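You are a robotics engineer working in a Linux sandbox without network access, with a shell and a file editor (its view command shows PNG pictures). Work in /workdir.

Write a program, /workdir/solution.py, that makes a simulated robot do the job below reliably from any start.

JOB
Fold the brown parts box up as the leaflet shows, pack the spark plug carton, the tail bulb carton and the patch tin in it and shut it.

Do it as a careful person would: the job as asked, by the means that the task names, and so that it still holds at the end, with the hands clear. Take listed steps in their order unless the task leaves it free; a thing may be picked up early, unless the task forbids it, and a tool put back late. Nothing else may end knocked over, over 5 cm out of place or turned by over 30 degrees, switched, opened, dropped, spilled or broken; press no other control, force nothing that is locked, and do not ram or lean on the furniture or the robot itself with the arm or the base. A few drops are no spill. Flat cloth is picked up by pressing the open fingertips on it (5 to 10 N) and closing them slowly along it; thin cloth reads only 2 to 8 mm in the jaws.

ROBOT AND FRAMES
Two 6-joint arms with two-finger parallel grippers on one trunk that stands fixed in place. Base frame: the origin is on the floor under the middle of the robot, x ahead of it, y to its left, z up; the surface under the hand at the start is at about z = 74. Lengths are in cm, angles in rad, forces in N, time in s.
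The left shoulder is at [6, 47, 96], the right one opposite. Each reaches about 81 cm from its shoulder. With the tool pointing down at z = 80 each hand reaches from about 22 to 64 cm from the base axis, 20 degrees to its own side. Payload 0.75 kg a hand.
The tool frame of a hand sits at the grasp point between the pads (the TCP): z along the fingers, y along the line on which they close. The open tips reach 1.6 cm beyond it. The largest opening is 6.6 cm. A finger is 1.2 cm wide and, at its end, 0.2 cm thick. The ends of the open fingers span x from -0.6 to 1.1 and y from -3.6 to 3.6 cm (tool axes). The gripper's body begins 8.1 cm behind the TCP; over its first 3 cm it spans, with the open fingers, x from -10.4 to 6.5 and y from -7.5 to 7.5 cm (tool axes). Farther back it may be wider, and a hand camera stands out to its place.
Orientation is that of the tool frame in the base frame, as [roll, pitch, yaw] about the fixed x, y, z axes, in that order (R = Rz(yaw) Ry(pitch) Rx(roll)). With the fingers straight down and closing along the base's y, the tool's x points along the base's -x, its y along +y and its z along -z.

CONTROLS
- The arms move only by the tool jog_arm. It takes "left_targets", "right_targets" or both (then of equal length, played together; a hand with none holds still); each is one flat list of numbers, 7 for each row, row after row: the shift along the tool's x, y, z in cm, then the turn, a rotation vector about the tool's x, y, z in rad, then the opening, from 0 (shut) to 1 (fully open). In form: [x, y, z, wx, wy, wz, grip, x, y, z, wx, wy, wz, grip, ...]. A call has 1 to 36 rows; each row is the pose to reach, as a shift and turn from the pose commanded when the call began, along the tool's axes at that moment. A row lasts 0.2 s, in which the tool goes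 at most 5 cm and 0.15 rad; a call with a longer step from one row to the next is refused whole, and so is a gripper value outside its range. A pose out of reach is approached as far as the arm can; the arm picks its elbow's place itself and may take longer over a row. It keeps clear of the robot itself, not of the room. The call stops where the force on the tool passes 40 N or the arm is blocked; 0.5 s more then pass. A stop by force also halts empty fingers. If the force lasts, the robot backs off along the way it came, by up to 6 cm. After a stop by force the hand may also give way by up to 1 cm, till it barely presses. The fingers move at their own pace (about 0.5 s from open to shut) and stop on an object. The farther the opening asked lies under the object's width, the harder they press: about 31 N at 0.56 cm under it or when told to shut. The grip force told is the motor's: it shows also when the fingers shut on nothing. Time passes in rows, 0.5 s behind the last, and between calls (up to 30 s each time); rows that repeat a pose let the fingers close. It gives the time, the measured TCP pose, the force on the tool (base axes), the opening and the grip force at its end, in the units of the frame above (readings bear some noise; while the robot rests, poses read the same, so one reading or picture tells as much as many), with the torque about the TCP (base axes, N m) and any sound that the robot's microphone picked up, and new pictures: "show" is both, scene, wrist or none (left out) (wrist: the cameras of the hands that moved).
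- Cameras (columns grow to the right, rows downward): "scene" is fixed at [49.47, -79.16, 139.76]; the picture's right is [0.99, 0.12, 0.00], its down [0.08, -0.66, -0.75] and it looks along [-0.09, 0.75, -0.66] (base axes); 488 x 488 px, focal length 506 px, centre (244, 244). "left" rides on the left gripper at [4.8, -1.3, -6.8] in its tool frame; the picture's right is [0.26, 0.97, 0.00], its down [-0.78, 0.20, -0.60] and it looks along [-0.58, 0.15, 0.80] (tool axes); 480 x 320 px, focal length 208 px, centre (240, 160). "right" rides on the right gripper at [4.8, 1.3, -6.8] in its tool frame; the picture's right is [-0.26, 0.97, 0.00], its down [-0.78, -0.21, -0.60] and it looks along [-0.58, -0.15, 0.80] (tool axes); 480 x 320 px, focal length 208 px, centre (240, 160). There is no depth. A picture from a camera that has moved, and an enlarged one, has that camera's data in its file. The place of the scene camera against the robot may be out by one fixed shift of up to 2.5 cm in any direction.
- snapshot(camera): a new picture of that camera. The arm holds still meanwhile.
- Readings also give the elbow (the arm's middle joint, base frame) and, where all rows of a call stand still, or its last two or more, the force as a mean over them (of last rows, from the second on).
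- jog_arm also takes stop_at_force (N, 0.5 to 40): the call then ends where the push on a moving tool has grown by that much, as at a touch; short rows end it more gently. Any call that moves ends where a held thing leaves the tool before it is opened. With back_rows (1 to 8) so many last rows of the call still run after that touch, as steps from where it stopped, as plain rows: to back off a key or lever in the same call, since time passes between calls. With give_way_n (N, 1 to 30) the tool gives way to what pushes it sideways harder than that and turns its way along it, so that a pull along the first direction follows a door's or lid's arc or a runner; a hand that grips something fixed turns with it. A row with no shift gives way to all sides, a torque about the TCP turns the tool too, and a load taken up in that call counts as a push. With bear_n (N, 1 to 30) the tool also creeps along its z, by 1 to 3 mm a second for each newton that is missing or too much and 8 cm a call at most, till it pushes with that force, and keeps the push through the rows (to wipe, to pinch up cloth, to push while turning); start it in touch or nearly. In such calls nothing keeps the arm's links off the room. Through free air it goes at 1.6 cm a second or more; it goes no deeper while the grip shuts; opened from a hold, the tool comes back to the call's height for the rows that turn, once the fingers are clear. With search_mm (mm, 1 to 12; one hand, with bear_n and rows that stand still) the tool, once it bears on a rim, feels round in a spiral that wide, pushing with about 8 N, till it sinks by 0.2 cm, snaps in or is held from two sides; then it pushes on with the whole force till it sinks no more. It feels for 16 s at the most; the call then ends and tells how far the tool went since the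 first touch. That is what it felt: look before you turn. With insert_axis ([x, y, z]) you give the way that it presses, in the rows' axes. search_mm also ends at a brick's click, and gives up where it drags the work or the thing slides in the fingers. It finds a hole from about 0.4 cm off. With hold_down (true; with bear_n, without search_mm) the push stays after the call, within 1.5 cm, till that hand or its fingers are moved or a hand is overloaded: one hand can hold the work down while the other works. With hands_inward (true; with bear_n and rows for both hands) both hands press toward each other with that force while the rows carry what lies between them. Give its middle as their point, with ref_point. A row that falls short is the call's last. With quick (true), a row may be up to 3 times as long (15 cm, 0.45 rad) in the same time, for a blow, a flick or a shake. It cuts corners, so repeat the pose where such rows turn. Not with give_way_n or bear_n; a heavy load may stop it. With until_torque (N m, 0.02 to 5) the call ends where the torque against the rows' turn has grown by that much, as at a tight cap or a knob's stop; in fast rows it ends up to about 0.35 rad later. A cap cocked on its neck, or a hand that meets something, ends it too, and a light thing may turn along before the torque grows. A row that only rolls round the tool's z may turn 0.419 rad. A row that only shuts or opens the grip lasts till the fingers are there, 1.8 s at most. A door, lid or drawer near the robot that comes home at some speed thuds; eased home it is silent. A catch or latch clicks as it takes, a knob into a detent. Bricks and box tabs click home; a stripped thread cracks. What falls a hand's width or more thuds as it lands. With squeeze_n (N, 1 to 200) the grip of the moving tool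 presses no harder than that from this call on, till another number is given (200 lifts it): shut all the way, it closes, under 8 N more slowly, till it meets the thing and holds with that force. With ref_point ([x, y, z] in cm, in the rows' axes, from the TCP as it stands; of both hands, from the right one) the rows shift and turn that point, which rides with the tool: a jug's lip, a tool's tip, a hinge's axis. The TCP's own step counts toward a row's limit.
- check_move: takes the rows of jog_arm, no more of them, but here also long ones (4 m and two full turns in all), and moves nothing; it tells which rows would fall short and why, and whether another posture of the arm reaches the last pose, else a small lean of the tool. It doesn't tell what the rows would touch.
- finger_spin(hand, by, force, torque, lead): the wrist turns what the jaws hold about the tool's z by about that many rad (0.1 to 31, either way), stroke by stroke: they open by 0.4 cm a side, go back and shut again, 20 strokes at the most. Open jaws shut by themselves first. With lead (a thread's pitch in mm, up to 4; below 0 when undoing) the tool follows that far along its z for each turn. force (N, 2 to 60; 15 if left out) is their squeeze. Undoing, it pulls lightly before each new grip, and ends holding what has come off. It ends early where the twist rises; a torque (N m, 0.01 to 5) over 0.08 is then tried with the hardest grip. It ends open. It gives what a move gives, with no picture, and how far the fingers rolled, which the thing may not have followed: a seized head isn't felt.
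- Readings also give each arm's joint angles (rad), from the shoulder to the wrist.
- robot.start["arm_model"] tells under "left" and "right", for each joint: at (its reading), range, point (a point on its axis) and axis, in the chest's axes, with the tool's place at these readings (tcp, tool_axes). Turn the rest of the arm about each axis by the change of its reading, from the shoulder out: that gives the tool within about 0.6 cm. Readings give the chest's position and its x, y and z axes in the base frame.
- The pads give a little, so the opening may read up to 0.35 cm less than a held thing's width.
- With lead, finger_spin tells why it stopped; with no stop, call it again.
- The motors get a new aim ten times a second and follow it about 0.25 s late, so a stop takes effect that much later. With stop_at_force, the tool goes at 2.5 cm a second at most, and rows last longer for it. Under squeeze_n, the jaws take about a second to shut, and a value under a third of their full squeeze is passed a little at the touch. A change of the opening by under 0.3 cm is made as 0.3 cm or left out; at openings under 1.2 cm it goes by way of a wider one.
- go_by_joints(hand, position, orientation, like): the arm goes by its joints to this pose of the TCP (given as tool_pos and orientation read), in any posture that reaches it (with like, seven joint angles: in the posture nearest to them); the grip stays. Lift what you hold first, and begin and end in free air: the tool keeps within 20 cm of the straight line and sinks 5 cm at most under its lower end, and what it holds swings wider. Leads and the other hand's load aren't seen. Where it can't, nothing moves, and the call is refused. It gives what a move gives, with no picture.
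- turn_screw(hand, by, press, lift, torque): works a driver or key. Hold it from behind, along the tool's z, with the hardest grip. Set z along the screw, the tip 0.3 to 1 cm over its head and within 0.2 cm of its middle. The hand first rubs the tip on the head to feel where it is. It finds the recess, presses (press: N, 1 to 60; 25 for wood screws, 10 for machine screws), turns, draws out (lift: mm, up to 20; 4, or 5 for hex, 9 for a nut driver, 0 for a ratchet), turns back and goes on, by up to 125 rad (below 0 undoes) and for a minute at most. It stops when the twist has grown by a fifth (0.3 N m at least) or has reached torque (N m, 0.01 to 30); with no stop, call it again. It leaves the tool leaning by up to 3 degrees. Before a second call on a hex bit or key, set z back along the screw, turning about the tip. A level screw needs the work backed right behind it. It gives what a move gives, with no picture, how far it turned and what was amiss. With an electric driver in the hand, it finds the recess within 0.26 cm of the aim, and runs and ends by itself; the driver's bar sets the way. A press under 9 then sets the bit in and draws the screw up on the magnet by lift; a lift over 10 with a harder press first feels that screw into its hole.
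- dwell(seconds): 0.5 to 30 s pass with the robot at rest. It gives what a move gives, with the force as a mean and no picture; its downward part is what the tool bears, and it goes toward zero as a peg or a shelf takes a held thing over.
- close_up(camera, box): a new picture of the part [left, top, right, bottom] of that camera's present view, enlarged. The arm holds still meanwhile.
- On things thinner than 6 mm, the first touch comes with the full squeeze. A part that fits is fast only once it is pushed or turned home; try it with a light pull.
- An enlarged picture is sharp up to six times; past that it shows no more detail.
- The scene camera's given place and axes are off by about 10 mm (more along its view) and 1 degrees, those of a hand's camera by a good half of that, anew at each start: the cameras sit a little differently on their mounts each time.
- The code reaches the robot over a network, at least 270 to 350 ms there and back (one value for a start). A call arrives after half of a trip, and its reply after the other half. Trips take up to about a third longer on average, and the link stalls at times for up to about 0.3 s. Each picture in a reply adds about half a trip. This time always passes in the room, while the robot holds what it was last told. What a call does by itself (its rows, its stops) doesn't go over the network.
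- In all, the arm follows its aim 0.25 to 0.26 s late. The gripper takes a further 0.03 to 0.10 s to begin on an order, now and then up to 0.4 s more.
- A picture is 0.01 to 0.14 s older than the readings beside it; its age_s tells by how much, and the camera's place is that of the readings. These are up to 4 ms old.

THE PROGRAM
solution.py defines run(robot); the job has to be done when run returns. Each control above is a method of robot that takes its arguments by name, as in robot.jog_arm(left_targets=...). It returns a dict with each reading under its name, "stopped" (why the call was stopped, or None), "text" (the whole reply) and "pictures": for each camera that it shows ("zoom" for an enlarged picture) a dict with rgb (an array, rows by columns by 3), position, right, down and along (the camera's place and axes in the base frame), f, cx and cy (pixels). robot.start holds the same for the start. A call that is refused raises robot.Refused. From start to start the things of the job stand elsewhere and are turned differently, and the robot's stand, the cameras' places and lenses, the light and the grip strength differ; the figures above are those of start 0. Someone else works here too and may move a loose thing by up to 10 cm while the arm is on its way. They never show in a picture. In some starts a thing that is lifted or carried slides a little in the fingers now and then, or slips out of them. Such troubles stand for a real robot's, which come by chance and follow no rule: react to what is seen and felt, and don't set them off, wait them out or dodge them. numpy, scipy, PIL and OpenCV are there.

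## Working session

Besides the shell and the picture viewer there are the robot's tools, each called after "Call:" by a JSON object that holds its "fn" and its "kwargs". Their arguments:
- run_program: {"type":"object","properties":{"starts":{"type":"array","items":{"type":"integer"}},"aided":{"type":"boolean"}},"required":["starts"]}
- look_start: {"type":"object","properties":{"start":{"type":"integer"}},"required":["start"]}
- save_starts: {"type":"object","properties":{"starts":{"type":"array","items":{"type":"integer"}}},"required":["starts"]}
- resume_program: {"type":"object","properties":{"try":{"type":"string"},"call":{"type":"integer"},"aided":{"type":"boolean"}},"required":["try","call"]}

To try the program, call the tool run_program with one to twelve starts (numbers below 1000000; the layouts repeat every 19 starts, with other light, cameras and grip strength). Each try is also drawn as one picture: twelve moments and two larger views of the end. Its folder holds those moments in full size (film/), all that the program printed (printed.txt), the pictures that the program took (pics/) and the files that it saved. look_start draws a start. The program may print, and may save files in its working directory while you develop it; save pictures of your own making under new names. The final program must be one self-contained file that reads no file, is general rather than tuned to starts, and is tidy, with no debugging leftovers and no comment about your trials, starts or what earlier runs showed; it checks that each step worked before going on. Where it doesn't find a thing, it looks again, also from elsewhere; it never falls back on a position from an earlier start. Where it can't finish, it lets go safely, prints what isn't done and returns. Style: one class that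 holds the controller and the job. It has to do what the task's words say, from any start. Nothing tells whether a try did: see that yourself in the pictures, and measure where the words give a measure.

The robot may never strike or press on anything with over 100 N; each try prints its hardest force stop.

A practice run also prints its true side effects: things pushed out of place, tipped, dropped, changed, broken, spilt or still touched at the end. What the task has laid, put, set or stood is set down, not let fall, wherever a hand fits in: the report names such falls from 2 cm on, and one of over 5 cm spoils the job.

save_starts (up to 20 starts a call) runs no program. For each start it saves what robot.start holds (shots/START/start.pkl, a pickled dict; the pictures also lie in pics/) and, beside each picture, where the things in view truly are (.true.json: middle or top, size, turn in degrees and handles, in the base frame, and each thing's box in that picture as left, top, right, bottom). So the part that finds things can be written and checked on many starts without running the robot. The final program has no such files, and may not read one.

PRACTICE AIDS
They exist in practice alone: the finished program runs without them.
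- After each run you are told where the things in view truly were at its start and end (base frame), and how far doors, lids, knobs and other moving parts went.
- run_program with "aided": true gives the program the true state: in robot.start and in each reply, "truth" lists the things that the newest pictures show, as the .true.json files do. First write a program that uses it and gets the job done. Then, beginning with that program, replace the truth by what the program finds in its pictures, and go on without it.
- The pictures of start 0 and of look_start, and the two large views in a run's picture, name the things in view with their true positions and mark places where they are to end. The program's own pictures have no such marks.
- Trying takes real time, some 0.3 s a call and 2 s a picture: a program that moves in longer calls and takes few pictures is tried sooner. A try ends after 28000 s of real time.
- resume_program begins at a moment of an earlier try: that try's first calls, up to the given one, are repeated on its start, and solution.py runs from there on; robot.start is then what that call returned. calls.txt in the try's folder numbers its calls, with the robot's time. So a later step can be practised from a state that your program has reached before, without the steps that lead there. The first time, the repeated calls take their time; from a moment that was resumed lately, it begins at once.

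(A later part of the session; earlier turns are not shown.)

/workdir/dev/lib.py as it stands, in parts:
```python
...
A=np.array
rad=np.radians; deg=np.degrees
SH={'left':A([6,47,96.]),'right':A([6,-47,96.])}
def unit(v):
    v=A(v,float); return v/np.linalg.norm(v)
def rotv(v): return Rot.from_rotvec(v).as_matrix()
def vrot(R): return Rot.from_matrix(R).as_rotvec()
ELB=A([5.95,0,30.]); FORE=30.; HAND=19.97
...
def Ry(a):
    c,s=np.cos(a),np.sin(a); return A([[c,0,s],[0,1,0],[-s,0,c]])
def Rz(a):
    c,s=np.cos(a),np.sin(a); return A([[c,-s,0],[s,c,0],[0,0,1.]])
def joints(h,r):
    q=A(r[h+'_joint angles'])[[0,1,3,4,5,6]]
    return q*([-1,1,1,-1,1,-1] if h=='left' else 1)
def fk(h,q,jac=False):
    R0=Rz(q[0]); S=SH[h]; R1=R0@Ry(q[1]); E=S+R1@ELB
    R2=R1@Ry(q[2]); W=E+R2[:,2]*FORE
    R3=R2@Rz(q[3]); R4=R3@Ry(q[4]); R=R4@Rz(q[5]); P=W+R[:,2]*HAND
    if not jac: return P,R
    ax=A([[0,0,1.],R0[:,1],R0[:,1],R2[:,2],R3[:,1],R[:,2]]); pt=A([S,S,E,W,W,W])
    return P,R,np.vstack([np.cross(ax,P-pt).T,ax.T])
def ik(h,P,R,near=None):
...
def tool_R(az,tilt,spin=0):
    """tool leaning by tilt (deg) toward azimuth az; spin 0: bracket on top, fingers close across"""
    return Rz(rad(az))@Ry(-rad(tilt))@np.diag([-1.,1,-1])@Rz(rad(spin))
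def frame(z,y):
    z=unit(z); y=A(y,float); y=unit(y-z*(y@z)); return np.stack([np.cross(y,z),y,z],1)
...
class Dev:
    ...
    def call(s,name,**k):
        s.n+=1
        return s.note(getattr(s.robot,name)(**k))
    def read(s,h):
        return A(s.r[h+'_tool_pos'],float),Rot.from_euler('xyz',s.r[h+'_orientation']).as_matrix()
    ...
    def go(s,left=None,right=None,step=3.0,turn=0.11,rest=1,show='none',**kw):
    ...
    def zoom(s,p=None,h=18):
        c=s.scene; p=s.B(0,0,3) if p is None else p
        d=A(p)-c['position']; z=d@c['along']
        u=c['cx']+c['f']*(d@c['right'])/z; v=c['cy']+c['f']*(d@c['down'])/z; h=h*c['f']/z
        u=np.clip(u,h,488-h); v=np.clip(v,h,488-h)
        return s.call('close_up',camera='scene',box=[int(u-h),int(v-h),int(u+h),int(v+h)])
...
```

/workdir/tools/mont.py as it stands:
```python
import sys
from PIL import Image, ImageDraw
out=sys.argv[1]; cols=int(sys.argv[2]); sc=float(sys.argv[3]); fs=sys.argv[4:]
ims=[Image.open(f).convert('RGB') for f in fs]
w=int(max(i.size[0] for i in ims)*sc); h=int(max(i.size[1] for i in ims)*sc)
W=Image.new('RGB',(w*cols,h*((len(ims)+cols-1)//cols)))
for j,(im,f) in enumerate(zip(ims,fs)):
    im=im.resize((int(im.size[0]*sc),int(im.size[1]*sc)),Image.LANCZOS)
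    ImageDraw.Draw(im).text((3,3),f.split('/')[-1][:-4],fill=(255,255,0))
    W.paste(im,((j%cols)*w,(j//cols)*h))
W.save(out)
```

Call:
{"fn": "run_program", "kwargs": {"starts": [11,9], "aided": true}}

```text
start 11: the program ran to its end; ended at 207 s after 69 calls; force stops 0; side effects: none; picture: runs/011_start11/film.png
truly, at the start (base frame, cm): brown parts box middle [44.5, 6.3, 74.1], turned 180.0 degrees; spark plug carton middle [37.9, 43.3, 75.2], turned -113.0 degrees; brown parts box inside top [44.5, 6.1, 74.3], turned 180.0 degrees; tail bulb carton middle [64.9, 19.1, 75.3], turned 61.0 degrees; patch tin middle [54.6, -40.4, 75.0], turned -101.0 degrees; brown parts box right lid wing middle [33.2, -13.9, 74.1], turned to 0.0 degrees (shut 90.0, open 0.0); brown parts box right back ear middle [32.2, -3.8, 74.1], turned to 0.0 degrees (shut 90.0, open 0.0); brown parts box lid middle [44.3, -13.6, 74.1], turned to 0.0 degrees (shut 90.0, open 0.0); brown parts box right front ear middle [32.3, 16.6, 74.1], turned to -0.0 degrees (shut 90.0, open 0.0); brown parts box back wall middle [44.4, -3.9, 74.1], turned to -0.0 degrees (shut 90.0, open 0.0); brown parts box inner wall middle [44.6, 22.3, 74.1], turned to -0.0 degrees (shut 90.0, open 0.0); brown parts box lid flap middle [44.3, -22.9, 74.1], turned to 0.0 degrees (shut 90.0, open 0.0); brown parts box wall top middle [44.6, 19.4, 74.1], turned to -0.0 degrees (shut 90.0, open 0.0); brown parts box front wall middle [44.5, 16.5, 74.1], turned to -0.0 degrees (shut 90.0, open 0.0); brown parts box right side middle [32.3, 6.4, 74.1], turned to 0.0 degrees (shut 90.0, open 0.0); brown parts box left lid wing middle [55.5, -14.0, 74.1], turned to 0.0 degrees (shut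 90.0, open 0.0)
truly, at the end (base frame, cm): brown parts box middle [44.5, 6.3, 74.1], turned 180.0 degrees; spark plug carton middle [37.9, 43.3, 75.2], turned -113.0 degrees; brown parts box inside top [44.5, 6.1, 74.3], turned 180.0 degrees; tail bulb carton middle [64.9, 19.1, 75.3], turned 61.0 degrees; patch tin middle [54.6, -40.4, 75.0], turned -101.0 degrees; brown parts box right front ear middle [32.3, 16.6, 74.1], turned to -0.0 degrees (shut 90.0, open 0.0); brown parts box lid flap middle [44.3, -22.9, 74.1], turned to 0.0 degrees (shut 90.0, open 0.0); brown parts box inner wall middle [44.6, 22.3, 74.1], turned to -0.0 degrees (shut 90.0, open 0.0); brown parts box right lid wing middle [33.2, -13.9, 74.1], turned to 0.0 degrees (shut 90.0, open 0.0); brown parts box wall top middle [44.6, 19.4, 74.1], turned to -0.0 degrees (shut 90.0, open 0.0); brown parts box front wall middle [44.5, 16.5, 74.1], turned to -0.0 degrees (shut 90.0, open 0.0); brown parts box lid middle [44.3, -13.6, 74.1], turned to 0.0 degrees (shut 90.0, open 0.0); brown parts box right side middle [32.3, 6.4, 74.1], turned to 0.0 degrees (shut 90.0, open 0.0); brown parts box right back ear middle [32.2, -3.8, 74.1], turned to 0.0 degrees (shut 90.0, open 0.0); brown parts box left lid wing middle [55.5, -14.0, 74.1], turned to 0.0 degrees (shut 90.0, open 0.0); brown parts box left front ear middle [56.7, 16.5, 74.1], turned to -0.0 degrees (shut 90.0, open 0.0)
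truly, parts that move: brown parts box right lid wing turns from 90 (shut) to 0 (open) degrees: 0 at the start, 0 to 0 on the way, 0 at the end; brown parts box right back ear turns from 90 (shut) to 0 (open) degrees: 0 at the start, 0 to 0 on the way, 0 at the end; brown parts box lid turns from 90 (shut) to 0 (open) degrees: 0 at the start, 0 to 0 on the way, 0 at the end; brown parts box right front ear turns from 90 (shut) to 0 (open) degrees: -0 at the start, -0 to -0 on the way, -0 at the end; brown parts box back wall turns from 90 (shut) to 0 (open) degrees: -0 at the start, -0 to -0 on the way, -0 at the end; brown parts box inner wall turns from 90 (shut) to 0 (open) degrees: -0 at the start, -0 to -0 on the way, -0 at the end; brown parts box lid flap turns from 90 (shut) to 0 (open) degrees: 0 at the start, 0 to 0 on the way, 0 at the end; brown parts box wall top turns from 90 (shut) to 0 (open) degrees: -0 at the start, -0 to -0 on the way, -0 at the end
1  l tip [ 12.34 -23.44  23.78] err [ 0.05  0.14 -0.64] F [-2.5  1.8  0.1]  box(0.0,0.0,0.1) y180 t0
2  r tip [12.36 36.16 23.82] err [ 0.07 -0.02 -0.6 ] F [-1.9 -0.8  0.4]  box(0.0,0.0,0.1) y180 t0

start 9: the program ran to its end; ended at 198 s after 69 calls; force stops 0; side effects: none; picture: runs/011_start9/film.png
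truly, at the start (base frame, cm): brown parts box middle [43.6, 6.5, 74.1], turned -172.0 degrees; spark plug carton middle [57.2, 31.6, 75.2], turned 135.0 degrees; brown parts box inside top [43.7, 6.3, 74.3], turned -172.0 degrees; tail bulb carton middle [42.2, 47.0, 75.3], turned 47.0 degrees; patch tin middle [43.3, -35.9, 75.0], turned -130.0 degrees; brown parts box right back ear middle [33.0, -5.3, 74.1], turned to 0.0 degrees (shut 90.0, open 0.0); brown parts box right side middle [31.5, 4.8, 74.1], turned to 0.0 degrees (shut 90.0, open 0.0); brown parts box inner wall middle [41.4, 22.3, 74.1], turned to -0.0 degrees (shut 90.0, open 0.0); brown parts box right lid wing middle [35.5, -15.1, 74.1], turned to 0.0 degrees (shut 90.0, open 0.0); brown parts box wall top middle [41.8, 19.5, 74.1], turned to -0.0 degrees (shut 90.0, open 0.0); brown parts box right front ear middle [30.1, 14.9, 74.1], turned to -0.0 degrees (shut 90.0, open 0.0); brown parts box front wall middle [42.2, 16.6, 74.1], turned to -0.0 degrees (shut 90.0, open 0.0); brown parts box back wall middle [45.1, -3.6, 74.1], turned to -0.0 degrees (shut 90.0, open 0.0); brown parts box lid middle [46.5, -13.2, 74.1], turned to 0.0 degrees (shut 90.0, open 0.0); brown parts box left front ear middle [54.3, 18.4, 74.1], turned to -0.0 degrees (shut 90.0, open 0.0); brown parts box lid flap middle [47.8, -22.4, 74.1], turned to 0.0 degrees (shut 90.0, open 0.0)
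truly, at the end (base frame, cm): brown parts box middle [43.6, 6.5, 74.1], turned -172.0 degrees; spark plug carton middle [57.2, 31.6, 75.2], turned 135.0 degrees; brown parts box inside top [43.7, 6.3, 74.3], turned -172.0 degrees; tail bulb carton middle [42.2, 47.0, 75.3], turned 47.0 degrees; patch tin middle [43.3, -35.9, 75.0], turned -130.0 degrees; brown parts box inner wall middle [41.4, 22.3, 74.1], turned to -0.0 degrees (shut 90.0, open 0.0); brown parts box wall top middle [41.8, 19.5, 74.1], turned to -0.0 degrees (shut 90.0, open 0.0); brown parts box right lid wing middle [35.5, -15.1, 74.1], turned to 0.0 degrees (shut 90.0, open 0.0); brown parts box right front ear middle [30.1, 14.9, 74.1], turned to -0.0 degrees (shut 90.0, open 0.0); brown parts box front wall middle [42.2, 16.6, 74.1], turned to -0.0 degrees (shut 90.0, open 0.0); brown parts box lid flap middle [47.8, -22.4, 74.1], turned to 0.0 degrees (shut 90.0, open 0.0); brown parts box lid middle [46.5, -13.2, 74.1], turned to 0.0 degrees (shut 90.0, open 0.0); brown parts box right back ear middle [33.0, -5.3, 74.1], turned to 0.0 degrees (shut 90.0, open 0.0); brown parts box left front ear middle [54.3, 18.4, 74.1], turned to -0.0 degrees (shut 90.0, open 0.0); brown parts box right side middle [31.5, 4.8, 74.1], turned to 0.0 degrees (shut 90.0, open 0.0); brown parts box back wall middle [45.1, -3.6, 74.1], turned to -0.0 degrees (shut 90.0, open 0.0)
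truly, parts that move: brown parts box right back ear turns from 90 (shut) to 0 (open) degrees: 0 at the start, 0 to 0 on the way, 0 at the end; brown parts box right side turns from 90 (shut) to 0 (open) degrees: 0 at the start, 0 to 0 on the way, 0 at the end; brown parts box inner wall turns from 90 (shut) to 0 (open) degrees: -0 at the start, -0 to -0 on the way, -0 at the end; brown parts box right lid wing turns from 90 (shut) to 0 (open) degrees: 0 at the start, 0 to 0 on the way, 0 at the end; brown parts box wall top turns from 90 (shut) to 0 (open) degrees: -0 at the start, -0 to -0 on the way, -0 at the end; brown parts box right front ear turns from 90 (shut) to 0 (open) degrees: -0 at the start, -0 to -0 on the way, -0 at the end; brown parts box front wall turns from 90 (shut) to 0 (open) degrees: -0 at the start, -0 to -0 on the way, -0 at the end; brown parts box back wall turns from 90 (shut) to 0 (open) degrees: -0 at the start, -0 to -0 on the way, -0 at the end
1  l tip [  7.97 -24.75  23.85] err [-0.06 -0.01 -0.57] F [-2.   3.   0.9]  box(0.0,0.0,0.1) y-172 t0
2  r tip [16.42 34.35 23.84] err [ 0.08 -0.09 -0.58] F [-2.1 -2.2  0.6]  box(0.0,0.0,0.1) y-172 t0
```

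```bash
cd /workdir; cat > tools/fit4.py <<'E'
exec(open('dev/lib.py').read())
np.set_printoptions(precision=1,suppress=True,linewidth=200)
for f in sys.argv[1:]:
  st,log=pickle.load(open(f,'rb'))
  for h in SH:
    D=[];V=[];G=[];prev=None
    for hh,c,r in log:
        if hh!=h: continue
        q=joints(h,r); qc=ik(h,*c[h],q); P,R,J=fk(h,q,True)
        if prev is not None: D.append(q-qc);V.append(qc-prev);G.append(J[2]/100)
        prev=qc
    D,V,G=A(D)*1000,A(V),A(G)
    for j in range(6):
        m=np.abs(V[:,j])>0.025
        X=np.c_[np.ones(m.sum()),np.sign(V[m,j]),G[m,j]]; c=np.linalg.lstsq(X,D[m,j],rcond=None)[0]; print(h,j,m.sum(),c,'res',np.std(X@c-D[m,j]).round(1),'mean',(D[m,j]-c[1]*X[:,1]).mean().round(1))
E
python3 tools/fit4.py runs/011_start11/log.pkl runs/011_start9/log.pkl; python3 tools/mont.py pics/a.png 4 0.9 $(ls runs/011_start11/pics/*_left.png | sed -n 2,9p) $(ls runs/011_start9/pics/*_right.png | sed -n 2,5p)
```

```text
left 0 20 [ 0.8 -1.   0. ] res 2.0 mean 0.8
left 1 21 [ -6.5 -14.1 -48.3] res 3.7 mean 18.8
left 2 24 [ 7.6 -4.7 -9.6] res 3.4 mean 10.6
left 3 16 [ -2.7   0.1 -99.5] res 3.5 mean 0.5
left 4 20 [ 1.1 -1.6 44.4] res 4.4 mean -0.1
left 5 20 [ 1.1 -1.8  0. ] res 3.2 mean 1.1
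right 0 16 [ 0.5 -1.4  0. ] res 2.3 mean 0.5
right 1 20 [10.7 -8.2 -5.1] res 7.8 mean 13.4
right 2 24 [16.1 -3.7 16.2] res 5.1 mean 10.8
right 3 15 [  0.7  -1.7 -69.3] res 5.1 mean 0.5
right 4 19 [ -2.1  -1.7 -35.6] res 3.6 mean -0.9
right 5 19 [-1.8 -4.  -0. ] res 4.8 mean -1.8
left 0 17 [ 0.5 -1.4  0. ] res 1.6 mean 0.5
left 1 22 [ -7.3 -15.1 -50. ] res 6.5 mean 20.1
left 2 29 [ -5.7  -6.  -45.6] res 13.7 mean 8.9
left 3 15 [  2.4  -2.4 -21.2] res 4.3 mean 3.3
left 4 25 [ 0.8 -0.4  5.7] res 8.4 mean 0.6
left 5 23 [-0.9 -3.3 -0. ] res 3.9 mean -0.9
right 0 16 [-0.8 -0.6  0. ] res 1.8 mean -0.8
right 1 21 [ -3.4 -12.8 -40.3] res 5.0 mean 17.8
right 2 26 [ -2.7  -5.7 -37.9] res 5.4 mean 9.4
right 3 16 [-2.5 -1.6  8.8] res 3.3 mean -2.2
right 4 23 [ -2.7  -1.2 -66.3] res 4.2 mean -0.6
right 5 20 [-0.8 -2.3  0. ] res 4.3 mean -0.8
```

View /workdir/pics/a.png

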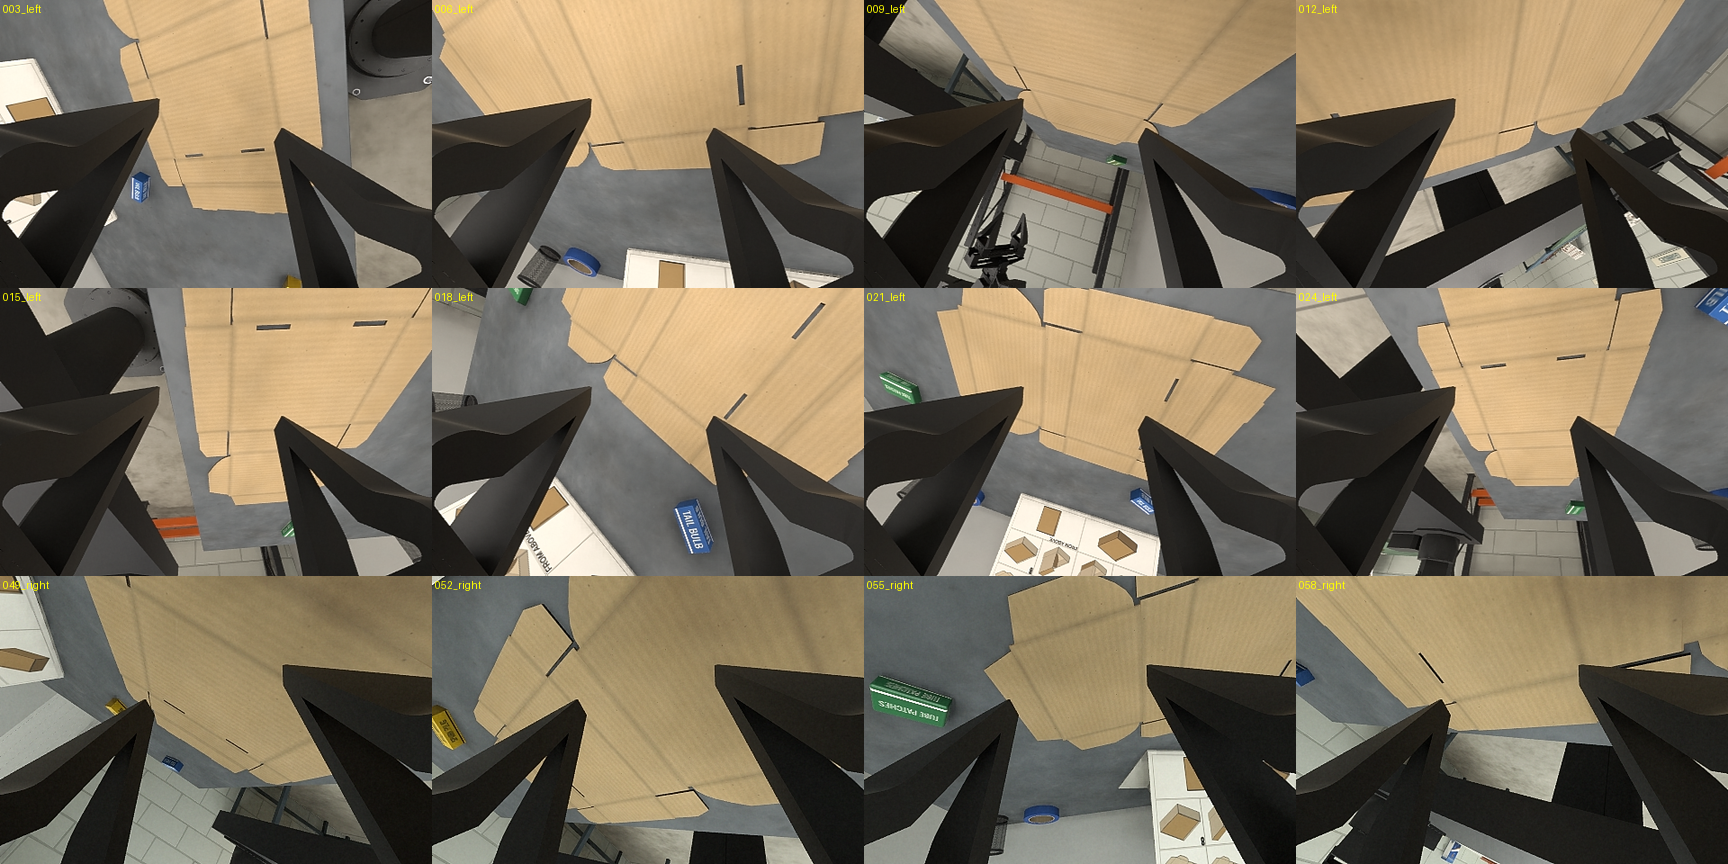

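```bash
cd /workdir; cat > tools/fit5.py <<'E'
exec(open('dev/lib.py').read())
from scipy.optimize import least_squares
np.set_printoptions(precision=1,suppress=True,linewidth=200)
def grav(h,q):
    R0=Rz(q[0]); R1=R0@Ry(q[1]); R2=R1@Ry(q[2]); P,R,J=fk(h,q,True); E=R1@ELB; W=E+R2[:,2]*30; G=W+R[:,2]*8
    ax=[R0[:,1],R0[:,1],R2[:,2],(R2@Rz(q[3]))[:,1]]; pt=[0*E,E,W,W]
    pts=[(E*.6,.8,1),(E+R2[:,2]*15,.85,2),(G,.95,4)]
    t=np.zeros(6)
    for j in range(4):
        for p,m,l in pts:
            if l>j: t[j+1]+=np.cross(p-pt[j],[0,0,-9.81*m])@ax[j]/100
    return t
for f in sys.argv[1:]:
  st,log=pickle.load(open(f,'rb'))
  for h in SH:
    L=[(l[-2][h],l[-1]) for l in log if len(l)==2 or l[0]==h]
    data=[]
    for k in range(1,len(L)):
        (p0,R0),(p1,R1)=L[k-1][0],L[k][0]; q=joints(h,L[k][1]); qc=ik(h,p1,R1,q)
        if np.abs(qc-q).max()>.15: continue
        dist=max(np.linalg.norm(p1-p0)/2,np.linalg.norm(vrot(R0.T@R1))/.1,1)
        qb=ik(h,p1+(p0-p1)/dist,R1@rotv(vrot(R1.T@R0)/dist),qc)
        if qb is None: continue
        v=qc-qb; data.append((p1,R1,q,np.sign(v),np.abs(v)>[.008,.03,.02,.01,.01,.01],grav(h,q)))
    def res(x):
        out=[]
        for p,R,q,sg,m,g in data:
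            Q=rotv(x[3:6]/1000); qc=ik(h,Q@(p-[35,0,100])+[35,0,100]+x[:3]/10,Q@R,q)
            out.append(m*((q-qc)*1000+sg*(x[6:12]+A([0,x[16],x[17],0,0,0])*np.abs(g))-g*A([0,*x[12:16],0])))
        return np.concatenate(out)
    s=least_squares(res,np.zeros(18),loss='soft_l1'); x=s.x; r=res(x).reshape(-1,6)
    print(h,len(data),'T',x[:6],'fr',x[6:12],x[16:],'sag/Nm',x[12:16],'rms',np.sqrt((r**2).sum(0)/(r!=0).sum(0)),'meang',np.mean([d[5] for d in data],0))
E
python3 tools/fit5.py runs/011_start11/log.pkl runs/011_start9/log.pkl runs/006_start11/log.pkl
```

```text
left 31 T [ 0.5 -0.1  0.   0.2 -1.  -0.9] fr [1.6 0.1 7.5 3.1 3.8 2.3] [ 1.7 -0.4] sag/Nm [ 2.   3.6 11.1 -6.7] rms [1.6 2.5 3.5 2.8 2.9 2.9] meang [0.  8.6 3.9 0.1 0.1 0. ]
right 31 T [ 0.1  0.1 -3.5 -5.2  5.3  0.7] fr [ 1.1  4.6 21.2  3.3  4.   2.4] [ 1.2 -3.7] sag/Nm [ 1.6  2.2  9.8 -4.1] rms [1.9 2.3 3.4 3.2 2.5 4.1] meang [ 0.   8.4  3.9 -0.   0.1  0. ]
left 31 T [ 0.8  0.2 -4.   7.6 -0.6 -2.4] fr [  0.5 -13.5 -17.5   4.2   1.9   2.9] [3.3 6.7] sag/Nm [  1.8   2.6 -12.7   5.9] rms [1.7 5.  9.3 3.4 6.4 4.2] meang [0.  8.8 3.8 0.2 0.1 0. ]
right 31 T [-0.7 -0.9  0.7 -1.6 -1.7  1.1] fr [ 1.   9.  25.9  2.3  3.7  4. ] [ 0.5 -5.3] sag/Nm [ 2.7  1.  -4.1  8.1] rms [1.8 2.2 4.2 3.6 3.8 4.4] meang [ 0.   8.5  3.9 -0.1  0.1  0. ]
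left 78 T [-2.   1.7  9.5 -8.4 -8.9 -0.6] fr [ 3.4 -5.1 -1.3  2.5  2.   3.5] [4.9 2.6] sag/Nm [ 6.3 -2.6 29.7 -2.6] rms [10.5 16.  34.2 27.  16.1 56.6] meang [0.  6.7 3.4 0.1 0.1 0. ]
right 84 T [ 0.2  0.6  7.1 13.1 -6.9  0.7] fr [ 2.2 11.   1.4  4.5  3.9  3. ] [-0.1  1.5] sag/Nm [ 1.5  1.  17.4 15.8] rms [1.8 1.8 3.5 6.1 3.  6.9] meang [ 0.   6.6  3.6 -0.1  0.2  0. ]
```

```bash
cd /workdir; cat > dev/flat.py <<'E'
import cv2
from scipy.optimize import least_squares
HALF=[(0,31.45),(7.57,31.45),(8.68,27.2),(9.23,27.15),(9.25,26.4),(13.47,24.8),(13.47,18.2),(12.7,16.5),(11.8,14.95),(10.6,13.85),(9.27,13.35),(9.27,12.8),(9.62,12.75),(9.62,7.3),(9.96,7.3),(9.96,13.15),(13.52,13.15),(14.52,11.2),(14.52,7.3),(14.72,7.3),(14.72,-7.4),(14.5,-7.4),(14.5,-11.3),(13.5,-13.35),(9.94,-13.35),(9.94,-7.5),(9.72,-7.5),(9.72,-12.9),(9.33,-12.9),(8.98,-18.35),(7,-18.35),(6.8,-18.68),(3.75,-18.68),(3.58,-18.35),(0,-18.35)]
SLOT=[(3.47,-6.8),(7.1,-6.8),(7.1,-7.22),(3.47,-7.22),(3.47,-6.8)][::-1]
def flat_samples(ds=.5):
    P=[];N=[];I=[]
    for k,poly in enumerate((HALF,SLOT)):
        for i,(a,b) in enumerate(zip(poly[:-1],poly[1:])):
            a,b=A(a,float),A(b,float); L=np.linalg.norm(b-a)
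            if L<.9: continue
            t=(b-a)/L; n=A([-t[1],t[0]])
            for u in np.linspace(.3,L-.3,max(2,int(L/ds))):
                for m in(1,-1): P.append([*((a+t*u)*[m,1]),.3]); N.append([*(n*[m,1]),0]); I.append(k*100+i)
    return A(P),A(N),A(I)
def cam_of(p): return A(p['position'],float),Rot.from_matrix(np.stack([p['right'],p['down'],p['along']],1)).as_matrix()
def project(p,C,R,X):
    Y=(X-C)@R; return Y[...,:2]/np.maximum(Y[...,2:],.5)*p['f']+[p['cx']-.5,p['cy']-.5],Y[...,2]
def sample(im,uv): return cv2.remap(im,uv[...,0].astype('f4'),uv[...,1].astype('f4'),cv2.INTER_LINEAR)
def fit_flat(p,C,R,radii=(30,20,12,6,4,3),prior=(2.,.1),shrink=None):
    """C,R: camera in box frame"""
    rgb=p['rgb'].astype('f4'); f=rgb[...,0]-rgb[...,2]; f=np.clip(f,0,np.percentile(f[f>30],30) if (f>30).any() else 50); top=f.max()
    dark=cv2.dilate(cv2.morphologyEx((rgb.max(2)<55).astype('u1'),cv2.MORPH_OPEN,np.ones((7,7))),np.ones((9,9))).astype('f4')
    P,N,I=flat_samples(); H,W=f.shape; x=np.zeros(6); C0,R0=C,R
    pose=lambda x:(C0+x[:3],rotv(x[3:])@R0)
    for r in radii:
        C,R=pose(x); uv,z=project(p,C,R,P); T=np.cross(N,[0,0,1.]); t=project(p,C,R,P+T*.05)[0]-uv; t/=np.linalg.norm(t,axis=1)[:,None]+1e-9
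        n=np.c_[-t[:,1],t[:,0]]; n*=np.sign(((project(p,C,R,P+N*.05)[0]-uv)*n).sum(1))[:,None]
        s=np.arange(-r-1,r+1.01,.5); S=uv[:,None]+n[:,None]*s[:,None]; v=sample(f,S); g=v[:,:-4]-v[:,4:]
        k=(g*np.exp(-.5*(s[2:-2]/r)**2)).argmax(1); i=np.arange(len(k)); kk=np.clip(k[:,None]+np.arange(-2,3),0,g.shape[1]-1); w=np.maximum(g[i[:,None],kk],0)**2+1e-6
        off=(w*s[2:-2][kk]).sum(1)/w.sum(1); e=uv+n*off[:,None]
        ok=(z>3)&(g[i,k]>.3*top)&(e[:,0]>3)&(e[:,0]<W-4)&(e[:,1]>3)&(e[:,1]<H-4)&(sample(dark,e[None])[0]<.1)
        if r>8: ok&=~np.isin(I,[12,14,24,26])&(I<100)
        def res(x):
            d=((project(p,*pose(x),P[ok])[0]-e[ok])*n[ok]).sum(1)
            return np.r_[d/(r/6),x[:3]/prior[0],x[3:]/prior[1]]
        sol=least_squares(res,x,loss='cauchy'); x=sol.x
    C,R=pose(x); d=sol.fun[:-6]*r/6
    cov=np.linalg.inv(sol.jac.T@sol.jac)
    return C,R,dict(d=d,ok=ok,I=I[ok],e=e[ok],cov=cov,P=P[ok],N=N[ok],n=n[ok])
E
cat > tools/t1.py <<'E'
exec(open('dev/lib.py').read()); exec(open('dev/flat.py').read())
from PIL import Image
out=[]
for f in sys.argv[1:]:
    st,log=pickle.load(open(f,'rb')); b=[t for t in st['truth'] if t['name']=='brown parts box'][0]
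    bc=A([*b['centre'][:2],74]); bR=Rz(rad(b['yaw'])); ims=[]
    for h,c,r in log:
        if not r['pictures']: continue
        p=r['pictures'][h]; C,R=cam_of(p); C1,R1,i=fit_flat(p,bR.T@(C-bc),bR.T@R)
        C1w,R1w=bc+bR@C1,bR@R1; tp=A(r[h+'_tool_pos']); tR=Rot.from_euler('xyz',r[h+'_orientation']).as_matrix()
        dR=R1w@R.T; tp1=C1w+dR@(tp-C)
        print(h[0],joints(h,r),'dC',C1w-C,'dTCP',tp1-tp,'rot',deg(vrot(dR)).round(1),'tool',deg(tR.T@vrot(dR)).round(1),len(i['d']),np.median(abs(i['d'])).round(2),np.sqrt(np.diag(i['cov']))[:3].max().round(2))
        out.append((f,h,joints(h,r),C,R,C1w,R1w,i,tp,tR))
        im=p['rgb'].copy()
        for u in project(p,C1,R1,flat_samples()[0])[0]: cv2.circle(im,(int(u[0]),int(u[1])),1,(255,0,0),-1)
        ims.append(im)
    Image.fromarray(np.vstack([np.hstack(ims[k:k+4]) for k in (0,4,16)])).save('pics/a.png')
pickle.dump(out,open('pics/t1.pkl','wb'))
E
python3 tools/t1.py runs/011_start11/log.pkl
```

```text
l [-1.01  0.3   1.69  0.15  0.69 -2.09] dC [0.69 0.42 0.89] dTCP [0.36 0.38 0.7 ] rot [-0.7  2.5  0.6] tool [-1.6  1.4 -1.6] 191 0.06 0.06
l [-0.67  0.81  1.03 -0.23  1.22 -0.02] dC [0.05 0.9  1.16] dTCP [-0.33  0.42  1.17] rot [-3.8  2.9 -0.9] tool [4.8 0.6 0.4] 150 0.07 0.04
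l [-0.49  0.75  1.31 -0.75  1.11  1.61] dC [0.63 1.   0.59] dTCP [0.53 0.83 1.26] rot [-4.7  1.3 -0.4] tool [ 0.8 -4.8  0.6] 166 0.04 0.06
l [-0.69  0.79  1.16 -0.52  1.04  2.82] dC [1.02 0.91 0.76] dTCP [0.84 0.69 1.14] rot [-3.1  1.8 -0.4] tool [-3.3 -1.5 -0. ] 103 0.03 0.19
l [-0.96  0.3   1.75  0.09  0.97  0.85] dC [0.33 1.11 0.51] dTCP [-0.12  0.96  0.6 ] rot [-1.3  4.3  0.2] tool [ 3.7 -2.4 -0.6] 215 0.05 0.05
l [-0.42  0.8   1.   -0.69  1.3  -0.52] dC [0.43 1.14 1.68] dTCP [0.3  0.45 1.89] rot [-5.   0.7 -0.8] tool [4.3 2.6 1.1] 156 0.04 0.18
l [-0.98  0.39  1.43 -0.03  1.06 -0.89] dC [0.15 0.74 1.19] dTCP [-0.24  0.43  0.89] rot [-2.1  3.5 -0.8] tool [ 2.4  3.4 -0.3] 238 0.06 0.04
l [-0.56  0.42  1.46 -0.15  1.23  1.46] dC [0.27 1.07 0.31] dTCP [-0.13  0.75  0.74] rot [-3.5  3.2 -0.8] tool [ 1.8 -4.5  0.5] 226 0.06 0.07
l [-0.5   0.98  0.86 -0.09  1.27  1.82] dC [0.42 1.24 0.43] dTCP [0.02 0.94 0.86] rot [-3.2  3.1 -0.8] tool [ 0.3 -4.5  0.6] 217 0.06 0.02
l [-0.73  0.81  0.86 -0.42  1.37  1.13] dC [0.62 1.31 0.64] dTCP [0.17 1.09 1.17] rot [-3.7  3.  -1.9] tool [ 2.7 -4.1  1.3] 184 0.07 0.06
l [-0.77  0.06  1.96 -0.22  0.89  0.29] dC [0.13 0.76 0.89] dTCP [-0.21  0.46  0.92] rot [-3.   3.4 -0.4] tool [ 4.4 -0.4 -0.8] 251 0.05 0.05
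l [-0.61  0.49  1.39 -0.01  1.25  0.91] dC [0.04 1.11 0.45] dTCP [-0.43  0.71  0.67] rot [-3.4  3.8 -0.5] tool [ 4.  -3.2  0.4] 243 0.06 0.06
l [-1.1   0.75  1.04  0.31  0.91 -2.12] dC [0.74 0.58 0.8 ] dTCP [0.42 0.56 0.56] rot [-0.2  2.9  0.1] tool [-2.1  1.7 -1. ] 226 0.08 0.03
l [-1.    0.48  1.66  0.15  0.95 -0.44] dC [-0.01  0.6   1.03] dTCP [-0.44  0.49  0.71] rot [-1.5  4.1  0.6] tool [ 3.6  2.4 -0.7] 216 0.06 0.03
l [-0.69  0.92  1.11 -0.35  0.66 -0.86] dC [0.42 0.45 1.29] dTCP [0.2  0.24 1.12] rot [-2.2  2.   0.4] tool [ 1.2  2.1 -1.7] 91 0.07 0.11
l [-0.73  0.42  1.49 -0.08  1.22  0.82] dC [0.16 1.01 0.57] dTCP [-0.32  0.65  0.8 ] rot [-3.2  3.9 -0.5] tool [ 4.1 -2.9  0.4] 264 0.07 0.05
r [ 0.99  0.56  1.48  0.05  0.9  -0.22] dC [ 0.7  -0.64  0.42] dTCP [ 0.4  -0.68  0.21] rot [-1.3  1.6  1.6] tool [-1.3  1.8 -1.4] 148 0.06 0.04
r [ 0.72 -0.13  2.06  0.24  0.69  0.32] dC [ 0.75 -0.69  0.37] dTCP [ 0.54 -0.56  0.14] rot [-1.1  1.5  1.9] tool [ 0.1  2.4 -1.3] 160 0.05 0.13
r [ 0.83  0.23  1.75 -0.15  1.04 -0.89] dC [ 0.61 -0.61  0.28] dTCP [ 0.23 -0.69  0.15] rot [-1.   2.3  1.4] tool [-2.4  0.2 -1.5] 223 0.06 0.05
r [ 0.76  0.17  1.76 -0.    1.08 -1.92] dC [ 0.71 -0.73  0.08] dTCP [ 0.25 -0.86  0.23] rot [-0.3  3.   1.7] tool [-1.5 -2.7 -1.5] 126 0.08 0.13
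r [ 1.2   0.61  1.57 -0.7   0.75  0.82] dC [ 0.97 -0.81  0.31] dTCP [ 0.97 -1.03  0.11] rot [-3.   0.3 -0.3] tool [ 1.5  2.3 -1.2] 133 0.05 0.08
r [ 0.69  0.46  1.56  0.08  1.05 -1.94] dC [ 0.52 -0.52  0.22] dTCP [ 0.1  -0.66  0.36] rot [-0.1  2.5  1.9] tool [-1.5 -2.3 -1.7] 139 0.1 0.06
r [ 0.83  0.59  1.44  0.6   1.   -0.42] dC [ 0.82 -0.57  0.64] dTCP [ 0.47 -0.46  0.62] rot [0.3 1.3 2.1] tool [-1.7  1.4 -1.3] 167 0.06 0.05
r [0.88 0.55 1.23 0.12 1.29 0.76] dC [ 1.01 -0.51  0.62] dTCP [ 0.72 -0.5   0.43] rot [-1.3  2.3  2.1] tool [ 1.2  2.7 -1.8] 200 0.11 0.04
r [ 1.01  0.83  0.75  0.    1.37 -1.82] dC [ 0.61 -0.73  0.01] dTCP [ 0.2  -1.02  0.08] rot [-1.2  2.3  2.5] tool [-1.7 -2.3 -2.1] 155 0.08 0.06
r [0.77 0.61 1.28 0.01 1.26 0.66] dC [ 0.88 -0.52  0.66] dTCP [ 0.58 -0.48  0.45] rot [-1.1  2.7  2. ] tool [ 0.8  2.8 -2. ] 87 0.09 0.22
r [0.82 0.9  1.01 0.53 0.96 0.17] dC [ 0.76 -0.5   0.58] dTCP [ 0.49 -0.4   0.46] rot [-0.6  1.1  2.2] tool [-0.1  2.2 -1.3] 138 0.09 0.05
r [ 1.19  0.8   1.12 -0.43  1.09  2.73] dC [ 1.09 -0.97 -0.08] dTCP [ 0.91 -1.3   0.11] rot [-3.2  2.   0.5] tool [ 2.5 -2.3 -1.7] 146 0.05 0.05
r [0.74 0.97 0.9  0.59 0.79 0.41] dC [ 0.63 -0.57  0.5 ] dTCP [ 0.43 -0.42  0.37] rot [-0.9  0.8  2.3] tool [ 0.6  2.1 -1.4] 80 0.06 0.09
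r [ 0.78  0.32  1.48 -0.22  1.02 -0.72] dC [ 0.48 -0.51  0.09] dTCP [ 0.15 -0.54 -0.14] rot [-1.2  2.   1.4] tool [-2.1  0.6 -1.6] 177 0.05 0.1
r [ 1.1   0.63  1.61 -0.96  0.33  1.87] dC [ 1.21 -0.76 -0.02] dTCP [ 1.29 -1.09  0.05] rot [-3.  -1.  -1.3] tool [ 3.2 -0.9 -1. ] 87 0.04 0.38
r [0.83 0.63 1.06 0.06 1.28 1.65] dC [ 0.76 -0.57  0.19] dTCP [ 0.61 -0.68  0.18] rot [-1.7  2.3  2.2] tool [ 3.   0.6 -1.9] 152 0.09 0.09
```

View /workdir/pics/a.png

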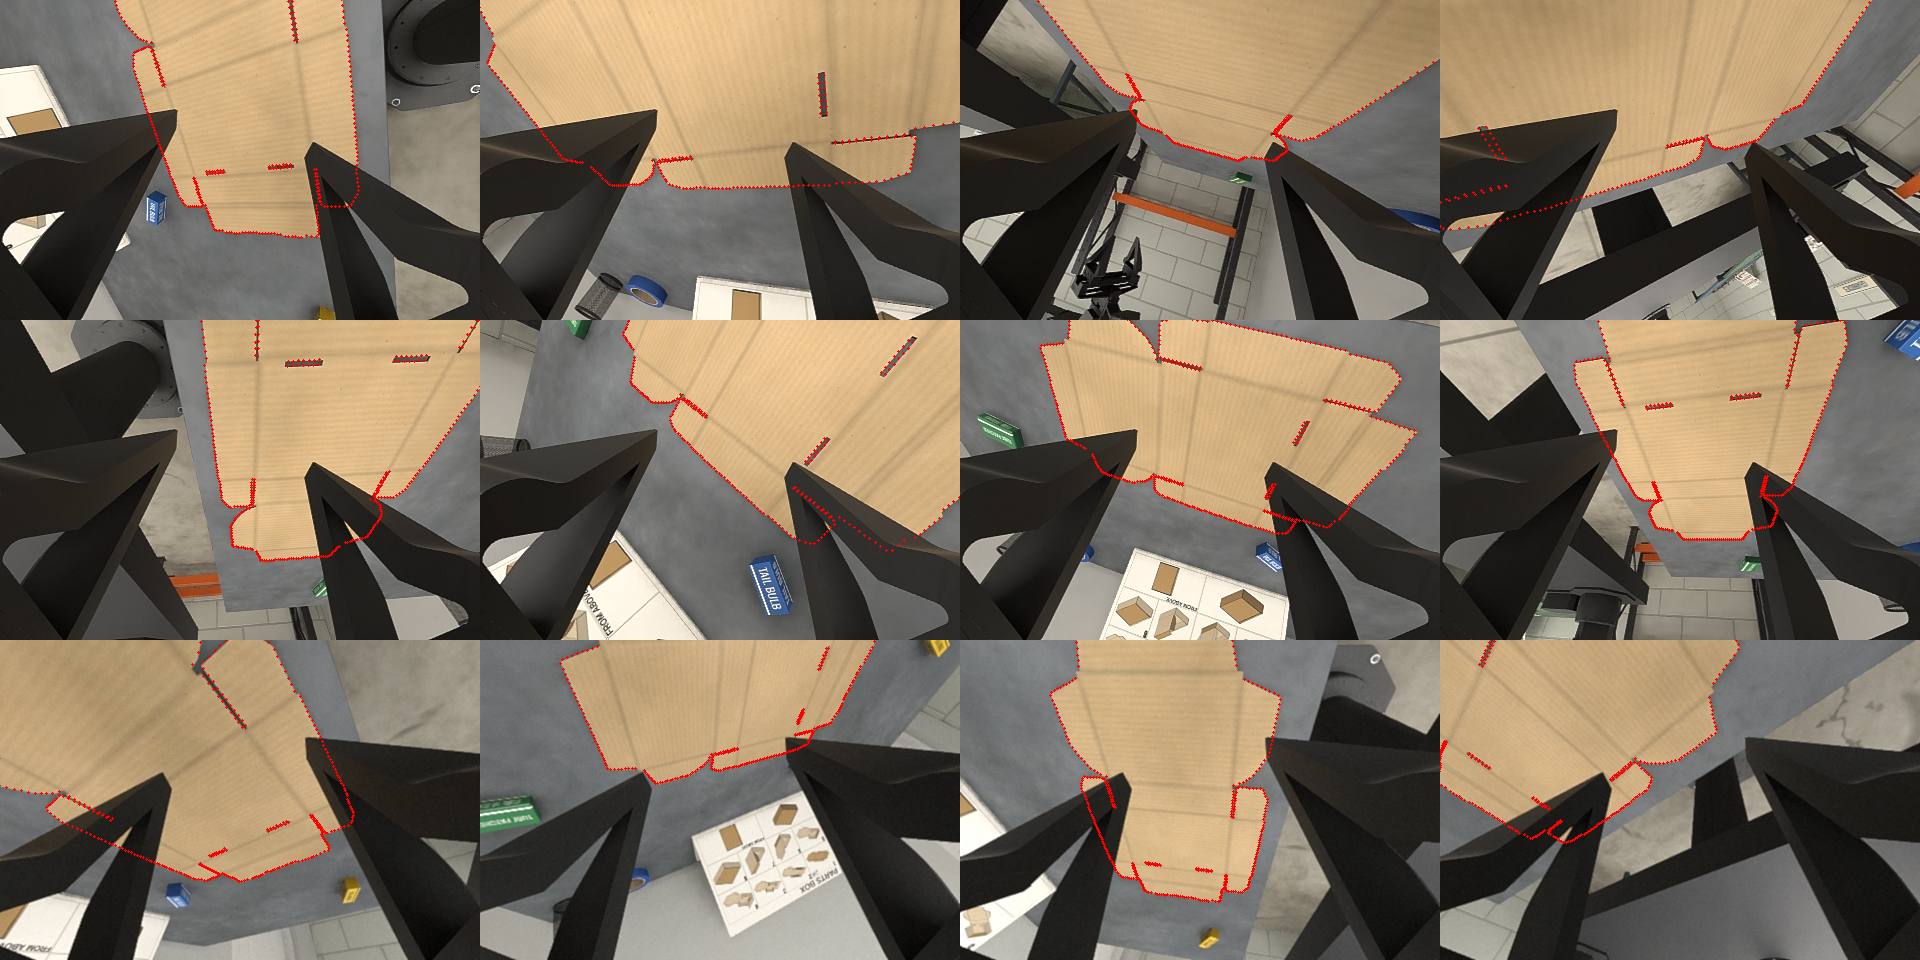

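```bash
cd /workdir; python3 tools/t1.py runs/011_start11/log.pkl runs/011_start9/log.pkl >/dev/null; cat > tools/t2.py <<'E'
exec(open('dev/lib.py').read()); exec(open('dev/flat.py').read())
src=open('tools/fit5.py').read(); exec(src[src.index('def grav'):src.index('for f in sys')])
out=pickle.load(open('pics/t1.pkl','rb'))
for f in sorted({o[0] for o in out}):
  for h in SH:
    D=[o for o in out if o[0]==f and o[1]==h]
    for mode in (0,1,2):
        def res(x,raw=False):
            r=[]
            for _,_,q,C,R,C1,R1,i,tp,tR in D:
                g=grav(h,q); dq=x[:6]+(mode>0)*np.r_[0,x[12:16],0]*g
                P0,Q0=fk(h,q); P,Q=fk(h,q+dq); c=tR.T@(C-tp)+x[6:9]*50; Rc=rotv(x[9:12])@tR.T@R
                P=P+tp-P0; Q=Q@Q0.T@tR
                if mode>1: Q=Q@rotv(x[16:19]); P=P+Q@x[19:22]*50
                e=np.r_[P+Q@c-C1,vrot(Q@Rc@R1.T)]
                r.append(e if raw else e/(np.sqrt(np.diag(i['cov']))+[.05,.05,.05,.002,.002,.002]))
            if raw: return A(r)
            return np.r_[np.concatenate(r),x[:6]/.05,x[6:12]/.015,x[12:16]/.05,x[16:]/.05]
        s=least_squares(res,np.zeros(22),loss='soft_l1'); x=s.x; r=res(x,True)
        if mode<2: print(f[-16:-8],h,mode,'off',deg(x[:6]),'cam',x[6:9]*50,deg(x[9:12]),'flex',x[12:16]*1000,'| rms',r[:,:3].std(0),deg(r[:,3:].std(0)))
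E
python3 tools/t2.py
```

```text
_start11 left 0 off [ 1.97 -0.22 -0.39 -4.64  1.66  3.61] cam [ 0.44 -0.18 -0.35] [ 0.66 -0.08  0.19] flex [0. 0. 0. 0.] | rms [0.14 0.12 0.12] [0.2  0.24 0.12]
_start11 left 1 off [ 1.98 -0.66 -0.22 -4.66  1.76  3.61] cam [ 0.43 -0.17 -0.31] [ 0.62 -0.09  0.19] flex [ 0.75 -0.7   4.6  -6.44] | rms [0.13 0.12 0.12] [0.16 0.25 0.12]
_start11 right 0 off [-1.4   0.86 -1.45  1.56  2.98 -3.36] cam [-0.14  0.19 -0.3 ] [ 0.3  -0.22 -0.26] flex [0. 0. 0. 0.] | rms [0.19 0.22 0.12] [0.38 0.21 0.22]
_start11 right 1 off [-1.4   1.76 -3.01  1.58  3.01 -3.41] cam [-0.11  0.2  -0.42] [ 0.35 -0.18 -0.25] flex [ -1.42   6.56 -16.01 -17.  ] | rms [0.16 0.23 0.07] [0.47 0.17 0.17]
1_start9 left 0 off [ 0.32  0.52 -0.9  -0.02  1.63  3.38] cam [0.3  0.21 0.39] [ 0.29 -0.04  0.12] flex [0. 0. 0. 0.] | rms [0.07 0.13 0.06] [0.21 0.19 0.1 ]
1_start9 left 1 off [ 0.31  1.08 -1.52 -0.02  1.59  3.4 ] cam [0.29 0.2  0.33] [ 0.3  -0.05  0.12] flex [-0.95  2.92 -1.41 -4.78] | rms [0.07 0.14 0.05] [0.21 0.18 0.09]
1_start9 right 0 off [-0.37 -1.06  1.99  2.85 -3.67 -0.78] cam [-0.12  0.07  0.16] [-0.24 -0.38 -0.06] flex [0. 0. 0. 0.] | rms [0.11 0.22 0.13] [0.2  0.25 0.16]
1_start9 right 1 off [-0.38 -2.03  1.43  2.89 -3.67 -0.79] cam [-0.15  0.06  0.24] [-0.17 -0.37 -0.05] flex [1.59 3.01 6.09 8.61] | rms [0.1  0.21 0.09] [0.26 0.27 0.14]
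```

```bash
cd /workdir; cat > dev/e6.py <<'E'
def run(robot):
    d=Dev(robot); out=[]
    R=tool_R(-60,10)
    d.go(left=[([42,8,84],R,1)],right=[([30,-35,100],)],rest=3)
    for g in(1,.5):
        d.go(left=[(None,None,g)],rest=4); print(d.r['left_width'])
        for b in([120,80,240,160],[240,110,360,190]): d.call('close_up',camera='left',box=b)
    d.call('snapshot',camera='left')
    # side views from the other hand's and the scene camera
    c=d.scene; v=unit(A([42,8,90])-c['position'])
    for spin in(0,90):
        R=frame(np.cross(v,c['right'])*-1,c['right']); R=R if R[2,2]<0 else frame(-R[:,2],c['right'])
        R=R@Rz(rad(spin))
        if spin==0 and R[1,0]<0: R=R@Rz(np.pi)
        R=tool_R(-100,35,spin)
        d.go(left=[([42,0,86],R,1)],rest=4); p,Q=d.read('left'); z=d.zoom(p-Q[:,2]*4,10); out.append((d.r,z))
    pickle.dump(out,open('log.pkl','wb'))
E
cat dev/lib.py dev/e6.py > solution.py
```

```text
(no output)
```

Call:
{"fn": "run_program", "kwargs": {"starts": [11], "aided": true}}

```text
start 11: the program ran to its end; ended at 19 s after 12 calls; force stops 0; side effects: none; picture: runs/012_start11/film.png
truly, at the start (base frame, cm): brown parts box middle [44.5, 6.3, 74.1], turned 180.0 degrees; spark plug carton middle [37.9, 43.3, 75.2], turned -113.0 degrees; brown parts box inside top [44.5, 6.1, 74.3], turned 180.0 degrees; tail bulb carton middle [64.9, 19.1, 75.3], turned 61.0 degrees; patch tin middle [54.6, -40.4, 75.0], turned -101.0 degrees; brown parts box right lid wing middle [33.2, -13.9, 74.1], turned to 0.0 degrees (shut 90.0, open 0.0); brown parts box right back ear middle [32.2, -3.8, 74.1], turned to 0.0 degrees (shut 90.0, open 0.0); brown parts box lid middle [44.3, -13.6, 74.1], turned to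 0.0 degrees (shut 90.0, open 0.0); brown parts box right front ear middle [32.3, 16.6, 74.1], turned to -0.0 degrees (shut 90.0, open 0.0); brown parts box back wall middle [44.4, -3.9, 74.1], turned to -0.0 degrees (shut 90.0, open 0.0); brown parts box inner wall middle [44.6, 22.3, 74.1], turned to -0.0 degrees (shut 90.0, open 0.0); brown parts box lid flap middle [44.3, -22.9, 74.1], turned to 0.0 degrees (shut 90.0, open 0.0); brown parts box wall top middle [44.6, 19.4, 74.1], turned to -0.0 degrees (shut 90.0, open 0.0); brown parts box front wall middle [44.5, 16.5, 74.1], turned to -0.0 degrees (shut 90.0, open 0.0); brown parts box right side middle [32.3, 6.4, 74.1], turned to 0.0 degrees (shut 90.0, open 0.0); brown parts box left lid wing middle [55.5, -14.0, 74.1], turned to 0.0 degrees (shut 90.0, open 0.0)
truly, at the end (base frame, cm): brown parts box middle [44.5, 6.3, 74.1], turned 180.0 degrees; spark plug carton middle [37.9, 43.3, 75.2], turned -113.0 degrees; brown parts box inside top [44.5, 6.1, 74.3], turned 180.0 degrees; tail bulb carton middle [64.9, 19.1, 75.3], turned 61.0 degrees; patch tin middle [54.6, -40.4, 75.0], turned -101.0 degrees; brown parts box back wall middle [44.4, -3.9, 74.1], turned to -0.0 degrees (shut 90.0, open 0.0); brown parts box right back ear middle [32.2, -3.8, 74.1], turned to 0.0 degrees (shut 90.0, open 0.0); brown parts box right side middle [32.3, 6.4, 74.1], turned to 0.0 degrees (shut 90.0, open 0.0); brown parts box lid middle [44.3, -13.6, 74.1], turned to 0.0 degrees (shut 90.0, open 0.0); brown parts box left back ear middle [56.6, -4.0, 74.1], turned to 0.0 degrees (shut 90.0, open 0.0); brown parts box left side middle [56.7, 6.2, 74.1], turned to 0.0 degrees (shut 90.0, open 0.0); brown parts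 box front wall middle [44.5, 16.5, 74.1], turned to -0.0 degrees (shut 90.0, open 0.0); brown parts box right lid wing middle [33.2, -13.9, 74.1], turned to 0.0 degrees (shut 90.0, open 0.0); brown parts box right front ear middle [32.3, 16.6, 74.1], turned to -0.0 degrees (shut 90.0, open 0.0); brown parts box wall top middle [44.6, 19.4, 74.1], turned to -0.0 degrees (shut 90.0, open 0.0); brown parts box left lid wing middle [55.5, -14.0, 74.1], turned to 0.0 degrees (shut 90.0, open 0.0)
truly, parts that move: brown parts box right lid wing turns from 90 (shut) to 0 (open) degrees: 0 at the start, 0 to 0 on the way, 0 at the end; brown parts box right back ear turns from 90 (shut) to 0 (open) degrees: 0 at the start, 0 to 0 on the way, 0 at the end; brown parts box lid turns from 90 (shut) to 0 (open) degrees: 0 at the start, 0 to 0 on the way, 0 at the end; brown parts box right front ear turns from 90 (shut) to 0 (open) degrees: -0 at the start, -0 to -0 on the way, -0 at the end; brown parts box back wall turns from 90 (shut) to 0 (open) degrees: -0 at the start, -0 to -0 on the way, -0 at the end; brown parts box inner wall turns from 90 (shut) to 0 (open) degrees: -0 at the start, -0 to -0 on the way, -0 at the end; brown parts box lid flap turns from 90 (shut) to 0 (open) degrees: 0 at the start, 0 to 0 on the way, 0 at the end; brown parts box wall top turns from 90 (shut) to 0 (open) degrees: -0 at the start, -0 to -0 on the way, -0 at the end
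6.6
3.3
```

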